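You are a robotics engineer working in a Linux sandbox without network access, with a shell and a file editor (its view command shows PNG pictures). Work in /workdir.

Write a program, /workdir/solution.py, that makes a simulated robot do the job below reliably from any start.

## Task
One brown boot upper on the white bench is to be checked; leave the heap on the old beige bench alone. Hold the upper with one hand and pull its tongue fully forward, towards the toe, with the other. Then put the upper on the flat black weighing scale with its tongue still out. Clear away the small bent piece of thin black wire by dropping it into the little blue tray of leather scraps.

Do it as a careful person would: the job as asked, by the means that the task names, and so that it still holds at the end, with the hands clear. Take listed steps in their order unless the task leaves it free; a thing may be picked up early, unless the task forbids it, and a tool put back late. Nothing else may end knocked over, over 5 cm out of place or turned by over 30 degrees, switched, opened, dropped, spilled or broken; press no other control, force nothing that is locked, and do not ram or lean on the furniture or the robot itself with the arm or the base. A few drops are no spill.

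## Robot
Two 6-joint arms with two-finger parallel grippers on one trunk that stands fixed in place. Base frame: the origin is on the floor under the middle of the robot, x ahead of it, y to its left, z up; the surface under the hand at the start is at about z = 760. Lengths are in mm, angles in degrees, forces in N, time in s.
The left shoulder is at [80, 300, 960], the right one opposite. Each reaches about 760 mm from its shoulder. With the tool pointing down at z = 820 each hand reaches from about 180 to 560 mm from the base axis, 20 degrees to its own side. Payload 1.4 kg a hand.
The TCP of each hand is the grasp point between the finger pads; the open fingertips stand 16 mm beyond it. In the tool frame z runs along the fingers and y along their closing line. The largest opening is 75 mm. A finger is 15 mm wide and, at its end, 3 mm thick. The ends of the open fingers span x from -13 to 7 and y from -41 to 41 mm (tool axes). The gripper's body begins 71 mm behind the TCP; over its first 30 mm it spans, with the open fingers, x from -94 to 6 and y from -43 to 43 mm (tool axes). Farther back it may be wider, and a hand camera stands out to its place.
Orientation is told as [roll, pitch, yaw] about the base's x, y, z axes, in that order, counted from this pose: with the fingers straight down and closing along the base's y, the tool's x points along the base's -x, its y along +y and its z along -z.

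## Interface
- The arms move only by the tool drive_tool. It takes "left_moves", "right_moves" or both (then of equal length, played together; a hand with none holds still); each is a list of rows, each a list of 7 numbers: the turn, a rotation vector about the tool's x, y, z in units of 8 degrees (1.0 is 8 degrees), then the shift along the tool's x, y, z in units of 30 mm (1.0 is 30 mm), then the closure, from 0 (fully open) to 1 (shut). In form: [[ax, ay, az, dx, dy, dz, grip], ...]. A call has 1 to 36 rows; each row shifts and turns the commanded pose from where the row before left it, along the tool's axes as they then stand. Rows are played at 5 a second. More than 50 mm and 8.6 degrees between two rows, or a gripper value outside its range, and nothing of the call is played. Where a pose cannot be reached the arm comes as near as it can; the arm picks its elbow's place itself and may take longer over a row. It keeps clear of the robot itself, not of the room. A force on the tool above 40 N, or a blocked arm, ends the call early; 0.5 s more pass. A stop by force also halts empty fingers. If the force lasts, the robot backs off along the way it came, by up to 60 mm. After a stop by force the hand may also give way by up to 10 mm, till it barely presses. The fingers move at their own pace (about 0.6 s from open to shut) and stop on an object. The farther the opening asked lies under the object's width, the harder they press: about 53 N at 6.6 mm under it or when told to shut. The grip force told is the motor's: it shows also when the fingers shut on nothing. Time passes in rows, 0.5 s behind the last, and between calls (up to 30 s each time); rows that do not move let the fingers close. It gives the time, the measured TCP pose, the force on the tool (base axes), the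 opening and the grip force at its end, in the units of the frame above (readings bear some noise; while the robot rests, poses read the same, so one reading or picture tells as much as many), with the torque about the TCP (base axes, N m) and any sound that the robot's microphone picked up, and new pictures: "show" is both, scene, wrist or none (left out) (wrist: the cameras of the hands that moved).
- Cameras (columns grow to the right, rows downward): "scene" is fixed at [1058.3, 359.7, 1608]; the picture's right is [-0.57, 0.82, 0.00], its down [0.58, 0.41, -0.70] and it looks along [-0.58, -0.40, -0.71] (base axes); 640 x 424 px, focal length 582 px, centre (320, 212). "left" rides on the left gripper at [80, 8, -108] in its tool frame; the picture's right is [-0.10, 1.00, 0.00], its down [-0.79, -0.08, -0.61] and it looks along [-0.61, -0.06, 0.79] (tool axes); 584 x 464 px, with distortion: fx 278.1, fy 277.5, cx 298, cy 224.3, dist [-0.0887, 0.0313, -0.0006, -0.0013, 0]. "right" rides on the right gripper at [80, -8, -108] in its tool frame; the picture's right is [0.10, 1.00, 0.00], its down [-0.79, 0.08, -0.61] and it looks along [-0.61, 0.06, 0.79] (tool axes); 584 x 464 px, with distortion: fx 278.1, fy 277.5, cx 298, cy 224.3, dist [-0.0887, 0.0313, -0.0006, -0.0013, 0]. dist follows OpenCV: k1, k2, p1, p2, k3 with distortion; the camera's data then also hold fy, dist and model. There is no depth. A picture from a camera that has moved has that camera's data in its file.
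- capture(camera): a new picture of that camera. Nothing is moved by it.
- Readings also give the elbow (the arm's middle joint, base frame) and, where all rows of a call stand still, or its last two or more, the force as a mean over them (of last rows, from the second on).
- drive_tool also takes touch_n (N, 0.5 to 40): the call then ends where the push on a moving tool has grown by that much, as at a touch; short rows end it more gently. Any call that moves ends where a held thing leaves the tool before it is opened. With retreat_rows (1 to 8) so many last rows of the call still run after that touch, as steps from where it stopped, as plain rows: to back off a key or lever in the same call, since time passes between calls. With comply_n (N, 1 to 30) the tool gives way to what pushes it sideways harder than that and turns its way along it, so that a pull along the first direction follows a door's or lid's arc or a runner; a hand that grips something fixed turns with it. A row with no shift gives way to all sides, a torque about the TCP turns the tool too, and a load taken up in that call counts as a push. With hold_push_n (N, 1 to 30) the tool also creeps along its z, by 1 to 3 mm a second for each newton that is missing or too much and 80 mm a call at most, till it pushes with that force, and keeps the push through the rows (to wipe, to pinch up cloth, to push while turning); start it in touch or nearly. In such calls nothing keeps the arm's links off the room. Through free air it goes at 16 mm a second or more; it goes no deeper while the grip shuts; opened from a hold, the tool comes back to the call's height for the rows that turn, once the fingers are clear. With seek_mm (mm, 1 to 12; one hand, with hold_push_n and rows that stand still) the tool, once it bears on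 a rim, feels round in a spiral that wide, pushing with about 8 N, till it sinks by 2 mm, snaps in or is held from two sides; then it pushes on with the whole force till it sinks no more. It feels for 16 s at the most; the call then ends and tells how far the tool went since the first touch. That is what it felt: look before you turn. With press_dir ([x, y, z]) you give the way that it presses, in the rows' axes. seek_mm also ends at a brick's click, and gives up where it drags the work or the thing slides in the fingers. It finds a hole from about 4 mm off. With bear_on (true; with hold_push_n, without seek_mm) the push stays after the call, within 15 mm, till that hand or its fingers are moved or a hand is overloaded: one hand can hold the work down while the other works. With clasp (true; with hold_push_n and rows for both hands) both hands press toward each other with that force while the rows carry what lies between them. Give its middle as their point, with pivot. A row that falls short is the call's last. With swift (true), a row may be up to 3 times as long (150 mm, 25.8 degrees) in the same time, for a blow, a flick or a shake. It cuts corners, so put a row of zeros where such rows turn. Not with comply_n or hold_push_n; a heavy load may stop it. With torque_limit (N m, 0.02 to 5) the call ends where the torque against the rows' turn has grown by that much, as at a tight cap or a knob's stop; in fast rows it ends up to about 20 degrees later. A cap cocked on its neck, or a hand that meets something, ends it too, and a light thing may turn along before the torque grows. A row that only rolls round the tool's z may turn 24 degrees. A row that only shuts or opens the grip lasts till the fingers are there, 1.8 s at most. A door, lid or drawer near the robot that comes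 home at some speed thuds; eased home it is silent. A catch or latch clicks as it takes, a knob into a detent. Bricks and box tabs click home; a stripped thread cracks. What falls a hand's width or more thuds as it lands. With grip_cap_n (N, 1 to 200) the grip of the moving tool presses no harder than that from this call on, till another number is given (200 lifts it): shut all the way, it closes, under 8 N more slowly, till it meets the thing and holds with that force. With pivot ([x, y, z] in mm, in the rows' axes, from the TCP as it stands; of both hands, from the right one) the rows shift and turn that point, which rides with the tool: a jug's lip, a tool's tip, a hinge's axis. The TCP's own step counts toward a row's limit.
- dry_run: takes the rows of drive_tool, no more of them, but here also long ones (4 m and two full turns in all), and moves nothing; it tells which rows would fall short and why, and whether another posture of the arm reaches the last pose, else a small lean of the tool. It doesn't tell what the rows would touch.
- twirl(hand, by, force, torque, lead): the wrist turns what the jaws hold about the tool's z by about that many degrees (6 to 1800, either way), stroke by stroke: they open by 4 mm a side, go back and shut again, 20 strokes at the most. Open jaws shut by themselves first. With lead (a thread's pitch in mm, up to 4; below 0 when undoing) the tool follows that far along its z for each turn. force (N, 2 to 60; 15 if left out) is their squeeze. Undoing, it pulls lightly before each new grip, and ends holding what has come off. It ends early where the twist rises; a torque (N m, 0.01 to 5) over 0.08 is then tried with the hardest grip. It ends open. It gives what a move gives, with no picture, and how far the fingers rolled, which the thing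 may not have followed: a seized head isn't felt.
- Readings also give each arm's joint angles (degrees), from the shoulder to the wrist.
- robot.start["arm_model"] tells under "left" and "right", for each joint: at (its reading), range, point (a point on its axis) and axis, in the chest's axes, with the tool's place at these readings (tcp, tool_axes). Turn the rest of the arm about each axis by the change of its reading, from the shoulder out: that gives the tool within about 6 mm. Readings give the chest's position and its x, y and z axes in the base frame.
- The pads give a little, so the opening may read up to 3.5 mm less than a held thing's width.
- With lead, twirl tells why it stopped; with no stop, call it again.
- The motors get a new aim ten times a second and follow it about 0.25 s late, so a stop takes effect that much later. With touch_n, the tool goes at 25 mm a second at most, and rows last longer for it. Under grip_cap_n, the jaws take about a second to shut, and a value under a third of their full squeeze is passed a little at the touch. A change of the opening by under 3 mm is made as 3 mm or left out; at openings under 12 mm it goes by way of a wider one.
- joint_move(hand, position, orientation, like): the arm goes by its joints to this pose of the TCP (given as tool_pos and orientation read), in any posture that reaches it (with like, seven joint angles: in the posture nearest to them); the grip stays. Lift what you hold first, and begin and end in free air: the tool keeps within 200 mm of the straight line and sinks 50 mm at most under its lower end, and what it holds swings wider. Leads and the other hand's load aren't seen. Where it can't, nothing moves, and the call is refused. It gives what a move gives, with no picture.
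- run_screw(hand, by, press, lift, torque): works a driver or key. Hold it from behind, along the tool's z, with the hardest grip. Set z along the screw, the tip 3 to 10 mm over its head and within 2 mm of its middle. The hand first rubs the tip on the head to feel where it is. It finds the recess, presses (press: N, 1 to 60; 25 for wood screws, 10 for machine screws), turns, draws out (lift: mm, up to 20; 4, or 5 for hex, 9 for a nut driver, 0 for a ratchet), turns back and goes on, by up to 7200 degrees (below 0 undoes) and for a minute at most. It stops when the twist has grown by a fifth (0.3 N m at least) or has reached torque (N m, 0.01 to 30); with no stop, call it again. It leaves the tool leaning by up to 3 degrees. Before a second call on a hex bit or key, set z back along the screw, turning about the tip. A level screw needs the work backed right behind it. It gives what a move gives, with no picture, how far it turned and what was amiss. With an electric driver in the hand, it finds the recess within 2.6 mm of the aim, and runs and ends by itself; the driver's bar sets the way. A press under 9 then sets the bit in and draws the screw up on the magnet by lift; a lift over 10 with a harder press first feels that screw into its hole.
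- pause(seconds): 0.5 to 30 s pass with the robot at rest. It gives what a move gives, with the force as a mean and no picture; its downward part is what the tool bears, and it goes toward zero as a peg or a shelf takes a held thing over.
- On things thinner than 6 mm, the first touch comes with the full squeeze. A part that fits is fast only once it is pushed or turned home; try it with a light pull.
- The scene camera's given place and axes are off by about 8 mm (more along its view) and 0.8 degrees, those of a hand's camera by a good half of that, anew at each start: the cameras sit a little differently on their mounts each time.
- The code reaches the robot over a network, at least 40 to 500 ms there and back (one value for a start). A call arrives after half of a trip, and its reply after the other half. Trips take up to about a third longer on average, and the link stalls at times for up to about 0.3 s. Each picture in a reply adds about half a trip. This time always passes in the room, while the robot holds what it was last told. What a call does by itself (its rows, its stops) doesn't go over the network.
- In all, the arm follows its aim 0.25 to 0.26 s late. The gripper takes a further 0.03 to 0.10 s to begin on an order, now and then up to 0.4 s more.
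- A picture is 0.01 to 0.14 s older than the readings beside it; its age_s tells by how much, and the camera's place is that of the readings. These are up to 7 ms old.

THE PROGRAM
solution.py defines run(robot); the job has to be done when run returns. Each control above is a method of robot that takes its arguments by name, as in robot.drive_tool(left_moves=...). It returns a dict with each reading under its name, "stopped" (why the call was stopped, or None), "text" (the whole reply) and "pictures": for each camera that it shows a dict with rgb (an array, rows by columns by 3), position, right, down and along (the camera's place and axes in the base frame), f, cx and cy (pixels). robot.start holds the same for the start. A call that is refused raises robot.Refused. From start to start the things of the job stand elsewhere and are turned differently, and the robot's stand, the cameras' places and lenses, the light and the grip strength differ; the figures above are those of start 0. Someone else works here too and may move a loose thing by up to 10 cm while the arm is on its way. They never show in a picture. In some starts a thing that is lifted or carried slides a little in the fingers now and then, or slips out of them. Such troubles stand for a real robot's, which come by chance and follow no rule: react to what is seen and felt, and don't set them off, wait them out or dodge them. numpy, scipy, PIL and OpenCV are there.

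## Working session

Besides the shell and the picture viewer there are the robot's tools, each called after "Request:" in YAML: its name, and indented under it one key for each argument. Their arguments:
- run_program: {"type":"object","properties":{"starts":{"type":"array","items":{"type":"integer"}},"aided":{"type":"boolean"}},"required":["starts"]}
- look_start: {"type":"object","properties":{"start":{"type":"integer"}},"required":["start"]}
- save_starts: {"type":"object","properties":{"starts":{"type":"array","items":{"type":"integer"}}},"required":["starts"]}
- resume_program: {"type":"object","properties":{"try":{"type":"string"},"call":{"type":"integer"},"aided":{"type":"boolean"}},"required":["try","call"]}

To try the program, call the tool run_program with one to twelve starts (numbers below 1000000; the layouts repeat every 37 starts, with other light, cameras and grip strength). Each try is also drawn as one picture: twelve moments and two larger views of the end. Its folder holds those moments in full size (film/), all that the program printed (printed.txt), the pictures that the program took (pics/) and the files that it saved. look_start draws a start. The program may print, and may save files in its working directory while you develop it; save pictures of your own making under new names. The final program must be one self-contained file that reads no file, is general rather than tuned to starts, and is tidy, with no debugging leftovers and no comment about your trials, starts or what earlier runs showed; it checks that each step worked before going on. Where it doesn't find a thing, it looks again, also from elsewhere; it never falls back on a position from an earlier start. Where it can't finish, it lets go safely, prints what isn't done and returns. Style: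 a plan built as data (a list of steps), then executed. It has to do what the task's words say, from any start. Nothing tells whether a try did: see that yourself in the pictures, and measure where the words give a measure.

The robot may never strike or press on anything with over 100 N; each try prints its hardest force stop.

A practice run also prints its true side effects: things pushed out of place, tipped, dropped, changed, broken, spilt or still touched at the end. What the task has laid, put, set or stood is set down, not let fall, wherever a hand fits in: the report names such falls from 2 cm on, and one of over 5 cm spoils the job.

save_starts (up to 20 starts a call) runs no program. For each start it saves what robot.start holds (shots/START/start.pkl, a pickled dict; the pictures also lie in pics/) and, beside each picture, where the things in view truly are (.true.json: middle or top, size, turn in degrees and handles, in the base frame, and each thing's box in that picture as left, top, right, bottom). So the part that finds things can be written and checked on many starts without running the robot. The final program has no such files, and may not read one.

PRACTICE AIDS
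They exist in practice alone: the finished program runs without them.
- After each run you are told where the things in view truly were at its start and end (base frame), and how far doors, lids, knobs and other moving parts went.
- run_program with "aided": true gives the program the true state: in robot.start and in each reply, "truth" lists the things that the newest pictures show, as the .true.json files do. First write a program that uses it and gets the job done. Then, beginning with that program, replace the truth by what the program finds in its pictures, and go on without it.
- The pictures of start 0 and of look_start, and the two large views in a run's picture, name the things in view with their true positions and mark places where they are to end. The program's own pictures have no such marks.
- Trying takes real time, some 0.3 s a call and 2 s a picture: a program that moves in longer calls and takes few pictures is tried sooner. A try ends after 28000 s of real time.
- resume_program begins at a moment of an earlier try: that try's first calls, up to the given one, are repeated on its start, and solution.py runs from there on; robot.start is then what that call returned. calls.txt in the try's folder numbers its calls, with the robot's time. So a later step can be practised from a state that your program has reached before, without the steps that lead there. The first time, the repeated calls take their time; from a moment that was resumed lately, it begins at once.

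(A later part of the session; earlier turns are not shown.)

```bash
cd /workdir; ls; ls dev runs; wc -l dev/*.py; cat dev/base.py
```

```text
dev
pics
runs
shots
solution.py
start0
viz
dev:
all_views.pkl
base.py
bootm.py
carve.py
coll.py
e1.py
e2.py
e3.py
e4.py
e5.py
e6.py
e7.py
g1.py
g10.py
g2.py
g3.py
g4.py
g5.py
g6.py
g7.py
g8.py
g9.py
grasps.pkl
hand_views.pkl
hull0.npy
hull1.npy
k1.py
kin0.py
model.pkl
montage.py
r1.py
r2.py
r3.py
rig.py
scene_views.pkl
show.py
t1.py
views.py
vis.py

runs:
003_start9
004_start32
004_start36
004_start6
005_start19
006_start26
007_start26
008_start26
009_start26
010_start0
010_start16
010_start29
010_start3
011_start0
011_start29
011_start3
011_start6
012_start21
012_start3
013_start21
013_start3
014_start29
014_start3
014_start33
   74 dev/base.py
   32 dev/bootm.py
   22 dev/carve.py
   39 dev/coll.py
   35 dev/e1.py
   25 dev/e2.py
   21 dev/e3.py
   12 dev/e4.py
   26 dev/e5.py
   23 dev/e6.py
   28 dev/e7.py
   14 dev/g1.py
   16 dev/g10.py
   24 dev/g2.py
    9 dev/g3.py
   13 dev/g4.py
   10 dev/g5.py
   23 dev/g6.py
   17 dev/g7.py
   21 dev/g8.py
   20 dev/g9.py
   27 dev/k1.py
   20 dev/kin0.py
   11 dev/montage.py
   37 dev/r1.py
   70 dev/r2.py
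   82 dev/r3.py
   49 dev/rig.py
   14 dev/show.py
    9 dev/t1.py
   21 dev/views.py
  125 dev/vis.py
  969 total
import numpy as np, cv2, pickle, time
from scipy.spatial.transform import Rotation as Rot
R0=np.diag([-1.,1.,-1.])
SIDE={'left':1,'right':-1}
def rot(axis,deg):
    a=np.array({'x':(1,0,0),'y':(0,1,0),'z':(0,0,1)}[axis] if isinstance(axis,str) else axis,float)
    return Rot.from_rotvec(a/np.linalg.norm(a)*np.radians(deg)).as_matrix()
def pose(R,p):
    T=np.eye(4); T[:3,:3]=R; T[:3,3]=p; return T
def rpy2R(o): return Rot.from_euler('xyz',o,degrees=True).as_matrix()@R0
def R2rpy(R): return Rot.from_matrix(R@R0).as_euler('xyz',degrees=True)
def inv(T): return np.linalg.inv(T)
LO=np.array([-148,-88,14,-88,2,-118.]); HI=np.array([173,118,175,88,178,118.])
def ik(hand,T):
    """T (...,4,4) -> q (...,6), margin"""
    s=SIDE[hand]; R=T[...,:3,:3]; W=T[...,:3,3]-166.3*R[...,2]-44*R[...,0]
    dx=W[...,0]-60; dy=W[...,1]-300*s
    psi=np.arctan2(dy,dx); c,n=np.cos(psi),np.sin(psi)
    M=R@R0
    m0=c[...,None]*M[...,0,:]+n[...,None]*M[...,1,:]; m1=-n[...,None]*M[...,0,:]+c[...,None]*M[...,1,:]; m2=M[...,2,:]
    a5=-np.arcsin(np.clip(m1[...,2],-1,1)); phi=np.arctan2(m0[...,2],m2[...,2]); a6=np.arctan2(m1[...,0],m1[...,1])
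    r=np.hypot(dx,dy)-20+74*np.sin(phi); z=W[...,2]-960+74*np.cos(phi)
    d=np.hypot(r,z); L1,L2=264,252.24
    bend=np.arccos(np.clip((d*d-L1*L1-L2*L2)/(2*L1*L2),-1,1))
    q2=np.arctan2(r,z)-np.arctan2(L2*np.sin(bend),L1+L2*np.cos(bend))
    q3=np.degrees(bend)+13.76; q2=np.degrees(q2)
    q4=np.degrees(phi)-q2-(q3-90)+90
    q=np.stack([-s*np.degrees(psi),q2,q3,q4,90+s*np.degrees(a5),s*np.degrees(a6)],-1)
    m=np.minimum(q-LO,HI-q).min(-1)
    m=np.where(d>L1+L2,np.minimum(m,L1+L2-d),m)
    return q,m
def tool(r,h): return pose(rpy2R(r[h+'_orientation']),r[h+'_tool_pos'])
def cam_mount(h):
    s=SIDE[h]
    al=np.array([-0.6097,-0.0606*s,0.7903]); ri=np.array([-0.0989*s,0.9951,0]); dn=np.cross(al,ri)
    return pose(np.c_[ri,dn,al],[80,8*s,-108])
def cam_pose(p): return pose(np.c_[p['right'],p['down'],p['along']],p['position'])
def KD(p):
    return np.array([[p['f'],0,p['cx']],[0,p.get('fy',p['f']),p['cy']],[0,0,1.]]),np.array(p.get('dist',np.zeros(5)),float)
def project(p,X,C=None):
    C=cam_pose(p) if C is None else C
    Y=(np.asarray(X,float)-C[:3,3])@C[:3,:3]
    x=Y[...,0]/Y[...,2]; y=Y[...,1]/Y[...,2]
    k1,k2,p1,p2,k3=p.get('dist',np.zeros(5)); r2=x*x+y*y; g=1+r2*(k1+r2*(k2+r2*k3))
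    xd=x*g+2*p1*x*y+p2*(r2+2*x*x); yd=y*g+p1*(r2+2*y*y)+2*p2*x*y
    return np.stack([p['f']*xd+p['cx'],p.get('fy',p['f'])*yd+p['cy']],-1)
def rays(p,uv,C=None):
    C=cam_pose(p) if C is None else C
    K,D=KD(p); n=cv2.undistortPoints(np.asarray(uv,float).reshape(-1,1,2),K,D).reshape(-1,2)
    return np.c_[n,np.ones(len(n))]@C[:3,:3].T
def on_plane(p,uv,z,C=None):
    C=cam_pose(p) if C is None else C
    d=rays(p,uv,C); return C[:3,3]+d*((z-C[2,3])/d[:,2])[:,None]
def rows_between(A,B,g,step=30,turn=6,n=None):
    d=inv(A)@B; rv=Rot.from_matrix(d[:3,:3]).as_rotvec()
    n=n or int(max(1,np.ceil(np.linalg.norm(d[:3,3])/step),np.ceil(np.degrees(np.linalg.norm(rv))/turn)))
    P=[A@pose(Rot.from_rotvec(rv*k/n).as_matrix(),d[:3,3]*k/n) for k in range(n+1)]
    return rows_of(P,g)
def rows_of(P,g):
    out=[]
    for a,b in zip(P[:-1],P[1:]):
        d=inv(a)@b
        out.append([*(np.degrees(Rot.from_matrix(d[:3,:3]).as_rotvec())/8).tolist(),*(d[:3,3]/30).tolist(),float(g)])
    return out
def aim(az,tilt,roll=0):
    "fingers tilted by tilt from straight down towards azimuth az"
    return rot('z',az)@rot('y',-tilt)@rot('z',roll)@R0
def brief(r,h):
    return f"t={r['time']:.1f} {h[0]} p={r[h+'_tool_pos']} o={r[h+'_orientation']} F={r[h+'_wrist_force']} M={r[h+'_ft_torque']} w={r[h+'_width']} g={r[h+'_grip_force']} stop={r['stopped']}"
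def truth(r,name):
    t=r.get('truth')
    if isinstance(t,dict): t=t.get('things',t)
    c=[x for x in t if x['name']==name and (name!='boot upper' or x['centre'][1]>-500)]
    return c[0] if c else None
```

```bash
cd /workdir; cat dev/vis.py; cat dev/bootm.py
```

```text
from base import *
from scipy import ndimage as ndi
BENCH=760.
LIGHT,DARK,BROWN,BLUE,OPEN=0,1,2,3,4
def ramp(x,a,b): return np.clip((x-a)/(b-a),0,1)
def grip_mask(pic,width=75.):
    m=np.zeros(pic['rgb'].shape[:2],np.uint8)
    if 'dist' not in pic: return m>0
    for P in ([(232,170),(205,180),(135,255),(70,335),(70,464),(240,464),(240,330)],[(362,170),(388,180),(460,255),(525,335),(525,464),(356,464),(356,330)],[(100,325),(500,325),(500,464),(100,464)]):
        cv2.fillPoly(m,[np.array(P,np.int32)],1)
    return m>0
def classes(pic):
    rgb=cv2.GaussianBlur(pic['rgb'].astype(np.float32),(0,0),0.6); H,W=rgb.shape[:2]
    uv=np.mgrid[0:W:6,0:H:6].reshape(2,-1).T
    d=rays(pic,uv); X=on_plane(pic,uv,BENCH); hid=grip_mask(pic)
    ok=(d[:,2]<0)&(X[:,0]>280)&(X[:,0]<950)&(np.abs(X[:,1])<480)&~hid[uv[:,1],uv[:,0]]
    c=rgb[uv[ok,1],uv[ok,0]] if ok.sum()>50 else rgb[uv[:,1],uv[:,0]]
    l=c.sum(1); lo,hi=np.percentile(l,[70,95]); white=np.median(c[(l>=lo)&(l<=hi)],0)
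    n=rgb/white; lum=n.mean(2)
    warm=(n[...,0]-n[...,2])/(n[...,0]+n[...,2]+0.06)
    brown=ramp(warm,0.07,0.2); blue=ramp(-warm,0.2,0.35)
    dark=(1-brown-blue)*ramp(lum,0.46,0.30)
    P=np.dstack([1-brown-blue-dark,dark,brown,blue]).astype(np.float32)
    return P,hid,n
def grid_faces(G,labels,wrap=True):
    "G (rows, cols, 3) -> quads, labels"
    if wrap: G=np.concatenate([G,G[:,:1]],1)
    Q=np.stack([G[:-1,:-1],G[:-1,1:],G[1:,1:],G[1:,:-1]],2)
    return Q.reshape(-1,4,3),np.broadcast_to(labels,Q.shape[:2]).ravel()
def join(*ms): return np.concatenate([m[0] for m in ms]),np.concatenate([m[1] for m in ms])
def ring(lx,ly,r,z,x0=0):
    P=[]
    for k,(sx,sy) in enumerate([(1,1),(-1,1),(-1,-1),(1,-1)]):
        a=np.radians(90*k+np.linspace(0,90,4)); P.append(np.c_[sx*(lx/2-r)+r*np.cos(a),sy*(ly/2-r)+r*np.sin(a)])
    P=np.concatenate(P); N=np.roll(P,-1,0)
    P=np.concatenate([[p] if i%4<3 else p+np.outer(np.arange(5)/5,q-p) for i,(p,q) in enumerate(zip(P,N))])
    return np.c_[P[:,0]+x0,P[:,1],np.full(len(P),float(z))]
def scale_mesh():
    top=[ring(220*k,170*k,16*k,18) for k in (1,.8,.6,.4,.2,0)]
    return grid_faces(np.array([ring(190,145,14,1),ring(190,145,14,12),ring(220,170,16,13)]+top),DARK)
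def tray_mesh():
    R=[ring(88,118,10,0),ring(90,120,11,35),ring(85,115,9,35),ring(84,114,8,3),ring(70,104,6,3),ring(35,52,3,3),ring(0,0,0,3)]
    return grid_faces(np.array(R),np.array([BLUE]*4+[OPEN]*2)[:,None])
def planar(x,y,yaw,z=BENCH): return pose(rot('z',yaw),[x,y,z])
def move(T,X): return X@T[:3,:3].T+T[:3,3]
def render(pic,C,meshes,poses,ss=2):
    "label, depth, owner, face images at ss times the size"
    H,W=pic['rgb'].shape[:2]
    Q=np.concatenate([move(T,m[0]) for m,T in zip(meshes,poses)]); lab=np.concatenate([m[1] for m in meshes])
    own=np.concatenate([np.full(len(m[1]),i) for i,m in enumerate(meshes)])
    Y=(Q-C[:3,3])@C[:3,:3]; depth=Y[...,2].mean(1)
    front=(np.cross(Y[:,2]-Y[:,0],Y[:,3]-Y[:,1])*Y.mean(1)).sum(1)<0
    ok=np.flatnonzero(front&(Y[...,2].min(1)>15)&((np.hypot(Y[...,0],Y[...,1])<2.2*Y[...,2]).all(1)))
    ok=ok[np.argsort(-np.linalg.norm(Y[ok].mean(1),axis=1))]
    uv=np.round(((project(pic,Q[ok],C)+.5)*ss-.5)*16).astype(np.int32)
    ids=np.full((H*ss,W*ss),-1,np.int32)
    for i,p in zip(ok.tolist(),uv): cv2.fillConvexPoly(ids,p,i,8,4)
    return ids,np.append(lab,-1),np.append(depth,1e6),np.append(own,-1)
def model_edges(pic,C,meshes,poses,ss=2,most=700):
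    ids,lab,depth,own=render(pic,C,meshes,poses,ss)
    L=lab.astype(np.int8)[ids]; out=[]
    for a in (DARK,BROWN,BLUE):
        m=(L==a).astype(np.uint8)
        if not m.any(): continue
        cs=[c[:,0] for c in cv2.findContours(m,cv2.RETR_LIST,cv2.CHAIN_APPROX_NONE)[0] if len(c)>20]
        for c in cs:
            s=ndi.gaussian_filter1d(c.astype(float),2*ss,axis=0,mode='wrap')
            t=np.roll(s,-2*ss,0)-np.roll(s,2*ss,0); n=np.c_[-t[:,1],t[:,0]]/(np.linalg.norm(t,axis=1,keepdims=True)+1e-9)
            s,n=s[::3*ss],n[::3*ss]
            def at(k):
                p=np.round(s+k*ss*n).astype(int); ins=(p>=0).all(1)&(p[:,0]<L.shape[1])&(p[:,1]<L.shape[0])
                p=np.clip(p,0,[L.shape[1]-1,L.shape[0]-1]); return ids[p[:,1],p[:,0]],ins
            (fi,oi),(fo,oo)=at(-1.5),at(1.5)
            b=lab[fo]; ok=oi&oo&(lab[fi]==a)&(b!=a)&(b!=OPEN)&(b<a)&(lab[at(-2.5)[0]]==a)&(lab[at(2.5)[0]]==b)
            f=np.where(depth[fi]<=depth[fo],fi,fo)
            out.append(np.c_[(s+.5)/ss-.5,n,np.full(len(s),a),b,depth[f],own[f],f][ok])
    if not out: return np.zeros((0,9))
    E=np.concatenate(out)
    return E[np.linspace(0,len(E)-1,min(most,len(E))).astype(int)]
def find_edges(P,hid,E,reach):
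    t=np.arange(-reach-3,reach+4); xy=(E[:,None,:2]+t[None,:,None]*E[:,None,2:4]).astype(np.float32)
    S=cv2.remap(P,xy[...,0],xy[...,1],cv2.INTER_LINEAR,borderValue=0)
    seen=cv2.remap((~hid).astype(np.float32),xy[...,0],xy[...,1],cv2.INTER_LINEAR,borderValue=0)>.99
    i=np.arange(len(E)); A=S[i,:,E[:,4].astype(int)]; b=E[:,5].astype(int)
    B=np.where(b[:,None]<0,1-A,S[i,:,np.maximum(b,0)]); A=A*seen; B=B*seen
    n=2*reach+1
    sc=sum(w*A[:,3-k:3-k+n] for k,w in zip((1,2,3),(.4,.35,.25)))*sum(w*B[:,3+k:3+k+n] for k,w in zip((1,2,3),(.4,.35,.25)))
    k=np.argmax(sc*(1-.35*np.abs(t[3:-3])/reach),1); q=sc[i,k]
    j=k[:,None]+np.arange(1,6); a=A[i[:,None],j]; bb=B[i[:,None],j]
    off=np.clip((a/(a+bb+1e-3)).sum(1)-2.5,-1.5,1.5)
    return t[3:-3][k]+off,q,seen[:,reach:reach+7].all(1)
def nudge(C,v,centre):
    R=Rot.from_rotvec(np.radians(v[3:6])).as_matrix()
    return pose(R,centre-R@centre+v[:3])@C
def align(pic,P,hid,meshes,model,x0,prior,sigma,reaches=(16,8,4,3),ss=2):
    "model(x) -> camera pose, mesh poses"
    x=np.array(x0,float); prior=np.array(prior,float); sigma=np.array(sigma,float)
    for reach in reaches:
        C,Ts=model(x); E=model_edges(pic,C,meshes,Ts,ss)
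        if len(E)<10: return x,dict(fit=0,n=0)
        X=C[:3,3]+rays(pic,E[:,:2],C)*E[:,6:7]; own=E[:,7].astype(int)
        Ti=np.array([inv(T) for T in Ts])[own]; Xl=np.einsum('nij,nj->ni',Ti[:,:3,:3],X)+Ti[:,:3,3]
        off,q,seen=find_edges(P,hid,E,reach); w0=np.where(q>.25,q,0)*seen
        def res(x):
            C,Ts=model(x); T=np.array(Ts)[own]
            uv=project(pic,np.einsum('nij,nj->ni',T[:,:3,:3],Xl)+T[:,:3,3],C)
            return ((uv-E[:,:2])*E[:,2:4]).sum(1)-off
        r=res(x); J=np.stack([(res(x+.05*e)-r)/.05 for e in np.eye(len(x))],1); dx=np.zeros(len(x))
        for c in np.geomspace(reach*.7,max(1.,reach/5),6):
            e=r+J@dx; w=w0/(1+(e/c)**2)**2/max(2.,c)**2/2
            Hs=J.T@(J*w[:,None])+np.diag(sigma**-2.)
            dx=dx-np.linalg.solve(Hs,J.T@(w*e)+(x+dx-prior)/sigma**2)
        x=x+dx
    e=r+J@dx; good=(np.abs(e)<2)&(w0>0)
    return x,dict(fit=good.sum()/max(1,seen.sum()),n=int(good.sum()),E=E,off=off,w=w0,e=e,Xl=Xl,good=good,seen=seen,cov=np.linalg.inv(Hs))
def overlay(pic,C,meshes,poses,k=1):
    im=cv2.resize((255*(pic['rgb']/255.)**.75).astype(np.uint8),None,fx=k,fy=k,interpolation=cv2.INTER_CUBIC)
    for e in model_edges(pic,C,meshes,poses,most=3000):
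        cv2.circle(im,(int((e[0]+.5)*k),int((e[1]+.5)*k)),0 if k<2 else 1,(0,255,0) if e[5]<0 else (255,0,255),-1)
    return im
def sheet(ims,cols,path='/workdir/viz/a.png'):
    h=max(i.shape[0] for i in ims); w=max(i.shape[1] for i in ims); rows=-(-len(ims)//cols)
    S=np.zeros((h*rows,w*cols,3),np.uint8)
    for k,i in enumerate(ims): S[h*(k//cols):h*(k//cols)+i.shape[0],w*(k%cols):w*(k%cols)+i.shape[1]]=i
    cv2.imwrite(path,S[...,::-1])
from vis import *
from scipy.interpolate import CubicSpline
PIVOT=np.array([40.6,0,62.])
def hinge(a):
    R=rot('y',a); return pose(R,PIVOT-R@PIVOT)
def spline(n,m,closed=False):
    "weights (m+1, n)"
    I=np.eye(n)
    if closed: return CubicSpline(np.arange(n+1),np.r_[I,I[:1]],bc_type='periodic')(np.linspace(0,n,m+1))
    return CubicSpline(np.arange(n),I,bc_type='natural')(np.linspace(0,n-1,m+1))
NB=(28,144); NT=(24,18)
def body_grid(C):
    G=np.einsum('ai,bj,ijk->abk',spline(C.shape[0],NB[0]),spline(C.shape[1],NB[1],True),C)
    rim=G[-1]; pit=[rim*[1,k,1]+[0,0,-d] for k,d in ((.85,0),(.7,12),(0,25))]
    return np.concatenate([G,pit])
def tongue_grids(C):
    G=np.einsum('ai,bj,ijk->abk',spline(C.shape[0],NT[0]),spline(C.shape[1],NT[1]),C)
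    N=np.cross(np.gradient(G,axis=1),np.gradient(G,axis=0)); N/=np.linalg.norm(N,axis=2,keepdims=True)
    pad=np.zeros(G.shape[:2]+(1,)); pad[1:-1,1:-1]=3.5
    return G+pad*N,(G-pad*N)[:,::-1]
def meshes(Cb,Ct,Lb,Lt):
    body=grid_faces(body_grid(Cb),np.r_[Lb,np.full((3,NB[1]),DARK)],False)
    f,b=tongue_grids(Ct)
    return body,join(grid_faces(f,Lt,False),grid_faces(b,DARK,False))
def face_weights(Cb,Ct):
    def fw(A,B):
        A=(A[1:]+A[:-1])/2;B=(B[1:]+B[:-1])/2; return np.einsum('ai,bj->abij',A,B).reshape(len(A),len(B),-1)
    A=spline(Cb.shape[0],NB[0]); A=np.r_[A,A[-1:],A[-1:],A[-1:]]
    Wb=fw(A,spline(Cb.shape[1],NB[1],True)); Wt=fw(spline(Ct.shape[0],NT[0]),spline(Ct.shape[1],NT[1]))
    Wb=Wb.reshape(-1,Wb.shape[2]); Wt=np.r_[Wt.reshape(-1,Wt.shape[2]),Wt[:,::-1].reshape(-1,Wt.shape[2])]
    from scipy.linalg import block_diag
    return block_diag(Wb,Wt)
```

```bash
cd /workdir; cat dev/rig.py; cat dev/e7.py; cat dev/coll.py
```

```text
class Rig:
    def __init__(s,robot):
        s.robot=robot; s.r=robot.start; s.grip={h:1-s.r[h+'_width']/75 if s.r[h+'_grip_force']<5 else 1. for h in SIDE}; s.log=[]; s.tr={}; s.note(s.r)
    def note(s,r):
        for n in ('boot upper','boot tongue','bent wire tie','scrap tray','kitchen scale pan'):
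            c=[x for x in r.get('truth') or [] if x['name']==n and x.get('centre',[0,0])[1]>-480]
            if c: s.tr[n]=c[0]
    def T(s,h): return tool(s.r,h)
    def jm(s,h,T):
        q,m=ik(h,T); q=q.tolist(); q.insert(2,0.)
        s.r=s.robot.joint_move(hand=h,position=T[:3,3].tolist(),orientation=R2rpy(T[:3,:3]).tolist(),like=q); return s.r
    def path(s,h,P,tag='',step=25,turn=5,**kw):
        rows=[]; A=s.T(h)
        for B in P: rows+=rows_between(A,B,s.grip[h],step,turn); A=B
        for i in range(0,len(rows),36):
            s.r=s.robot.drive_tool(**{h+'_moves':rows[i:i+36]},**kw)
            if s.r['stopped']: break
        print(tag,'m=%.0f'%min(ik(h,B)[1] for B in P),brief(s.r,h))
    def shut(s,h,width,**kw):
        s.grip[h]=float(np.clip(1-width/75,0,1)); s.r=s.robot.drive_tool(**{h+'_moves':[[0]*6+[s.grip[h]]]*2},**kw); print('grip',brief(s.r,h))
    def snap(s,tag,*cams):
        for c in cams:
            r=s.robot.capture(camera=c); s.note(r)
            s.log.append(dict(tag=tag,h=c,pic=r['pictures'][c],truth=list(s.tr.values()),r={k:v for k,v in s.r.items() if k!='pictures'},az=0,el=0))
        b=s.tr['boot upper']; print('  ##',tag,b['centre'],b['yaw'],'tilt',b['tilt'],b['foot_top_z'],'tongue',s.tr['boot tongue']['now'])
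        pickle.dump(s.log,open('log.pkl','wb'))
    def boot(s):
        b=s.tr['boot upper']; return pose(rot('z',b['yaw']),[*b['centre'][:2],760])
def shift(T,v): T=T.copy(); T[:3,3]+=v; return T
def back(T,d): return shift(T,-d*T[:3,2])
def hinge(a):
    p=np.array([40.6,0,62]); R=rot('y',a); return pose(R,p-R@p)
def best_pull(h,B,tilts=(-60,-45,-30,-15,0,15,30,45,60),z=152):
    out=[]
    for t in tilts:
        for r in (0,180):
            c=pose(aim(90,t,r),[-8,-10*np.sin(np.radians(t)),z])
            out.append((min([float(ik(h,B@hinge(a)@c)[1]) for a in (0,25,50,80)]+[float(ik(h,back(B@c,80))[1])]),t,r,c))
    out.sort(key=lambda o:-o[0]); return out
def take(g,h,local,width=50,pre=120):
    for k in range(3):
        B=g.boot(); G=B@local
        if ik(h,G)[1]<2: print('unreachable',ik(h,G)); return False
        if k==0: g.jm(h,back(G,pre)); g.shut(h,width)
        else: g.path(h,[back(g.T(h),50),back(G,pre)])
        g.snap('pre',h,'scene'); g.path(h,[back(G,45)]); g.snap('near',h,'scene')
        if np.abs(g.boot()-B).max()<3: break
    g.path(h,[G],'down'); g.snap('at',h,'scene')
    g.shut(h,0); g.snap('held',h,'scene'); return True
F=np.diag([1,-1,1,1.])
def flank(y,x=50,lean=40,tilt=38,toe=4):
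    R=rot('z',180+toe)@rot('x',lean)@rot('y',-tilt)@R0
    return pose(R,np.array([x,y,28])-R@[0,0,14])
def both(g,T,tag,n=None,**kw):
    n=n or int(max(np.linalg.norm(T[h][:3,3]-g.T(h)[:3,3]) for h in T)/15)+1
    g.r=g.robot.drive_tool(**{h+'_moves':rows_between(g.T(h),T[h],g.grip[h],n=n) for h in T},**kw)
    print(tag,[np.round(g.T(h)[:3,3]-T[h][:3,3]).tolist() for h in T],'gap %.0f'%np.linalg.norm(g.T('left')[:3,3]-g.T('right')[:3,3]),g.r['left_wrist_force'],g.r['right_wrist_force'],g.r['stopped'])
def run(robot):
    g=Rig(robot); g.snap('start','scene'); B=g.boot(); x0=B[0,3]
    def at(B,y,dz=0): return dict(left=shift(B@F@flank(y)@F,[0,0,dz]),right=shift(B@flank(y),[0,0,dz]))
    for h,T in at(B,80,110).items(): g.jm(h,shift(T,[-70,0,0])); g.shut(h,0)
    for k in range(3):
        both(g,{h:shift(T,[-30,0,0]) for h,T in at(B,75,75).items()},'pre'); g.snap('pre','scene','left','right'); B0,B=B,g.boot()
        if np.abs(B-B0).max()<3: break
    both(g,at(B,70),'beside'); both(g,at(B,70),'beside'); g.snap('beside','scene','left','right'); x=B[0,3]
    both(g,at(B,50),'in'); g.snap('in','scene')
    if False:
        for k in range(3):
            both(g,{h:shift(g.T(h),[0,-6*SIDE[h],0]) for h in SIDE},'squeeze')
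        g.snap('in','scene')
        for k in range(4):
            both(g,{h:shift(g.T(h),[(460-x)/4,(-20-B[1,3])/4,0]) for h in SIDE},'drag'); g.snap('drag','scene')
    else:
        both(g,{h:g.T(h) for h in SIDE},'clasp',n=15,clasp=True,hold_push_n=6); g.snap('in','scene')
        for k in range(2):
            both(g,{h:shift(g.T(h),[(460-x)/2,(-20-B[1,3])/2,0]) for h in SIDE},'drag',clasp=True,hold_push_n=6); g.snap('drag','scene')
    both(g,{h:shift(g.T(h),[0,60*SIDE[h],5]) for h in SIDE},'out'); g.snap('out','scene')
import sys,json; sys.path.insert(0,'/workdir/dev')
from bootm import *
from scipy.spatial import cKDTree
Cb,Ct,Lb,Lt=pickle.load(open('/workdir/dev/model.pkl','rb'))
def dense(C,a,b,closed): return np.einsum('ai,bj,ijk->abk',spline(C.shape[0],a),spline(C.shape[1],b,closed),C)
G=dense(Cb,60,300,True)
t=np.gradient(G,axis=1); n=np.stack([t[...,1],-t[...,0],0*t[...,0]],-1); n/=np.linalg.norm(n,axis=2,keepdims=True)
th=4+14*ramp(G[...,0],-95,-112)*ramp(G[...,2],75,92)
body=np.concatenate([(G-n*th[...,None]*k).reshape(-1,3) for k in (0,.33,.66,1)])
loop=np.mgrid[-147:-130:3,-7:8:3,80:112:3].reshape(3,-1).T
sole=np.concatenate([G[0]*[1.04,1.08,0]+[0,0,z] for z in (2,8,14,20)])
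Tg=dense(Ct,60,40,False); N=np.cross(np.gradient(Tg,axis=1),np.gradient(Tg,axis=0)); N/=np.linalg.norm(N,axis=2,keepdims=True)
tong=np.concatenate([(Tg+k*N).reshape(-1,3) for k in (-4,0,4)])
BODY=cKDTree(np.r_[body,loop,sole]); TONG=cKDTree(tong)
def fingers(w,step=2.5):
    P=[]
    for z in np.arange(16,-71,-step):
        x0=np.interp(-z,[-16,0,20,40,55,60],[-3,-12,-27,-50,-80,-94]); x1=np.interp(-z,[-16,0],[4,7]); t=np.interp(-z,[-16,60],[3,22])
        for x in np.linspace(x0,x1,int((x1-x0)/step)+2):
            for k in (0,.5,1): P+=[(x,s*(w/2+t*k),z) for s in (1,-1)]
    return np.array(P)
def box(x,y,z,s=6): return np.mgrid[x[0]:x[1]+.1:s,y[0]:y[1]+.1:s,z[0]:z[1]+.1:s].reshape(3,-1).T
PALM=np.r_[box((-94,6),(-43,43),(-101,-71)),box((-74,-14),(-30,30),(-200,-101),10),box((-14,90),(-6,6),(-136,-124)),box((72,108),(-24,24),(-138,-102))]
def clear(Gs,w,ang=0,backs=(0,4,8,12,16,20,25,30,40,60,80)):
    H=np.r_[fingers(w),PALM]; best=25
    Hi=inv(hinge(ang))
    for b in backs:
        X=move(Gs,H-[0,0,b]); best=min(best,BODY.query(X,distance_upper_bound=best+.01)[0].min(),TONG.query(move(Hi,X),distance_upper_bound=best+.01)[0].min(),X[:,2].min())
        if best<1.5: break
    return best
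def layouts():
    out=[]
    for s in range(37):
        d={}
        for t in json.load(open(f'/workdir/shots/{s}/pics/000_scene.true.json'))['things']:
            if t['name']=='boot upper' and t['centre'][1]<-450: continue
            d[t['name']]=t
        b=d['boot upper']; d['B']=planar(*b['centre'][:2],b['yaw']); out.append(d)
    return out
```

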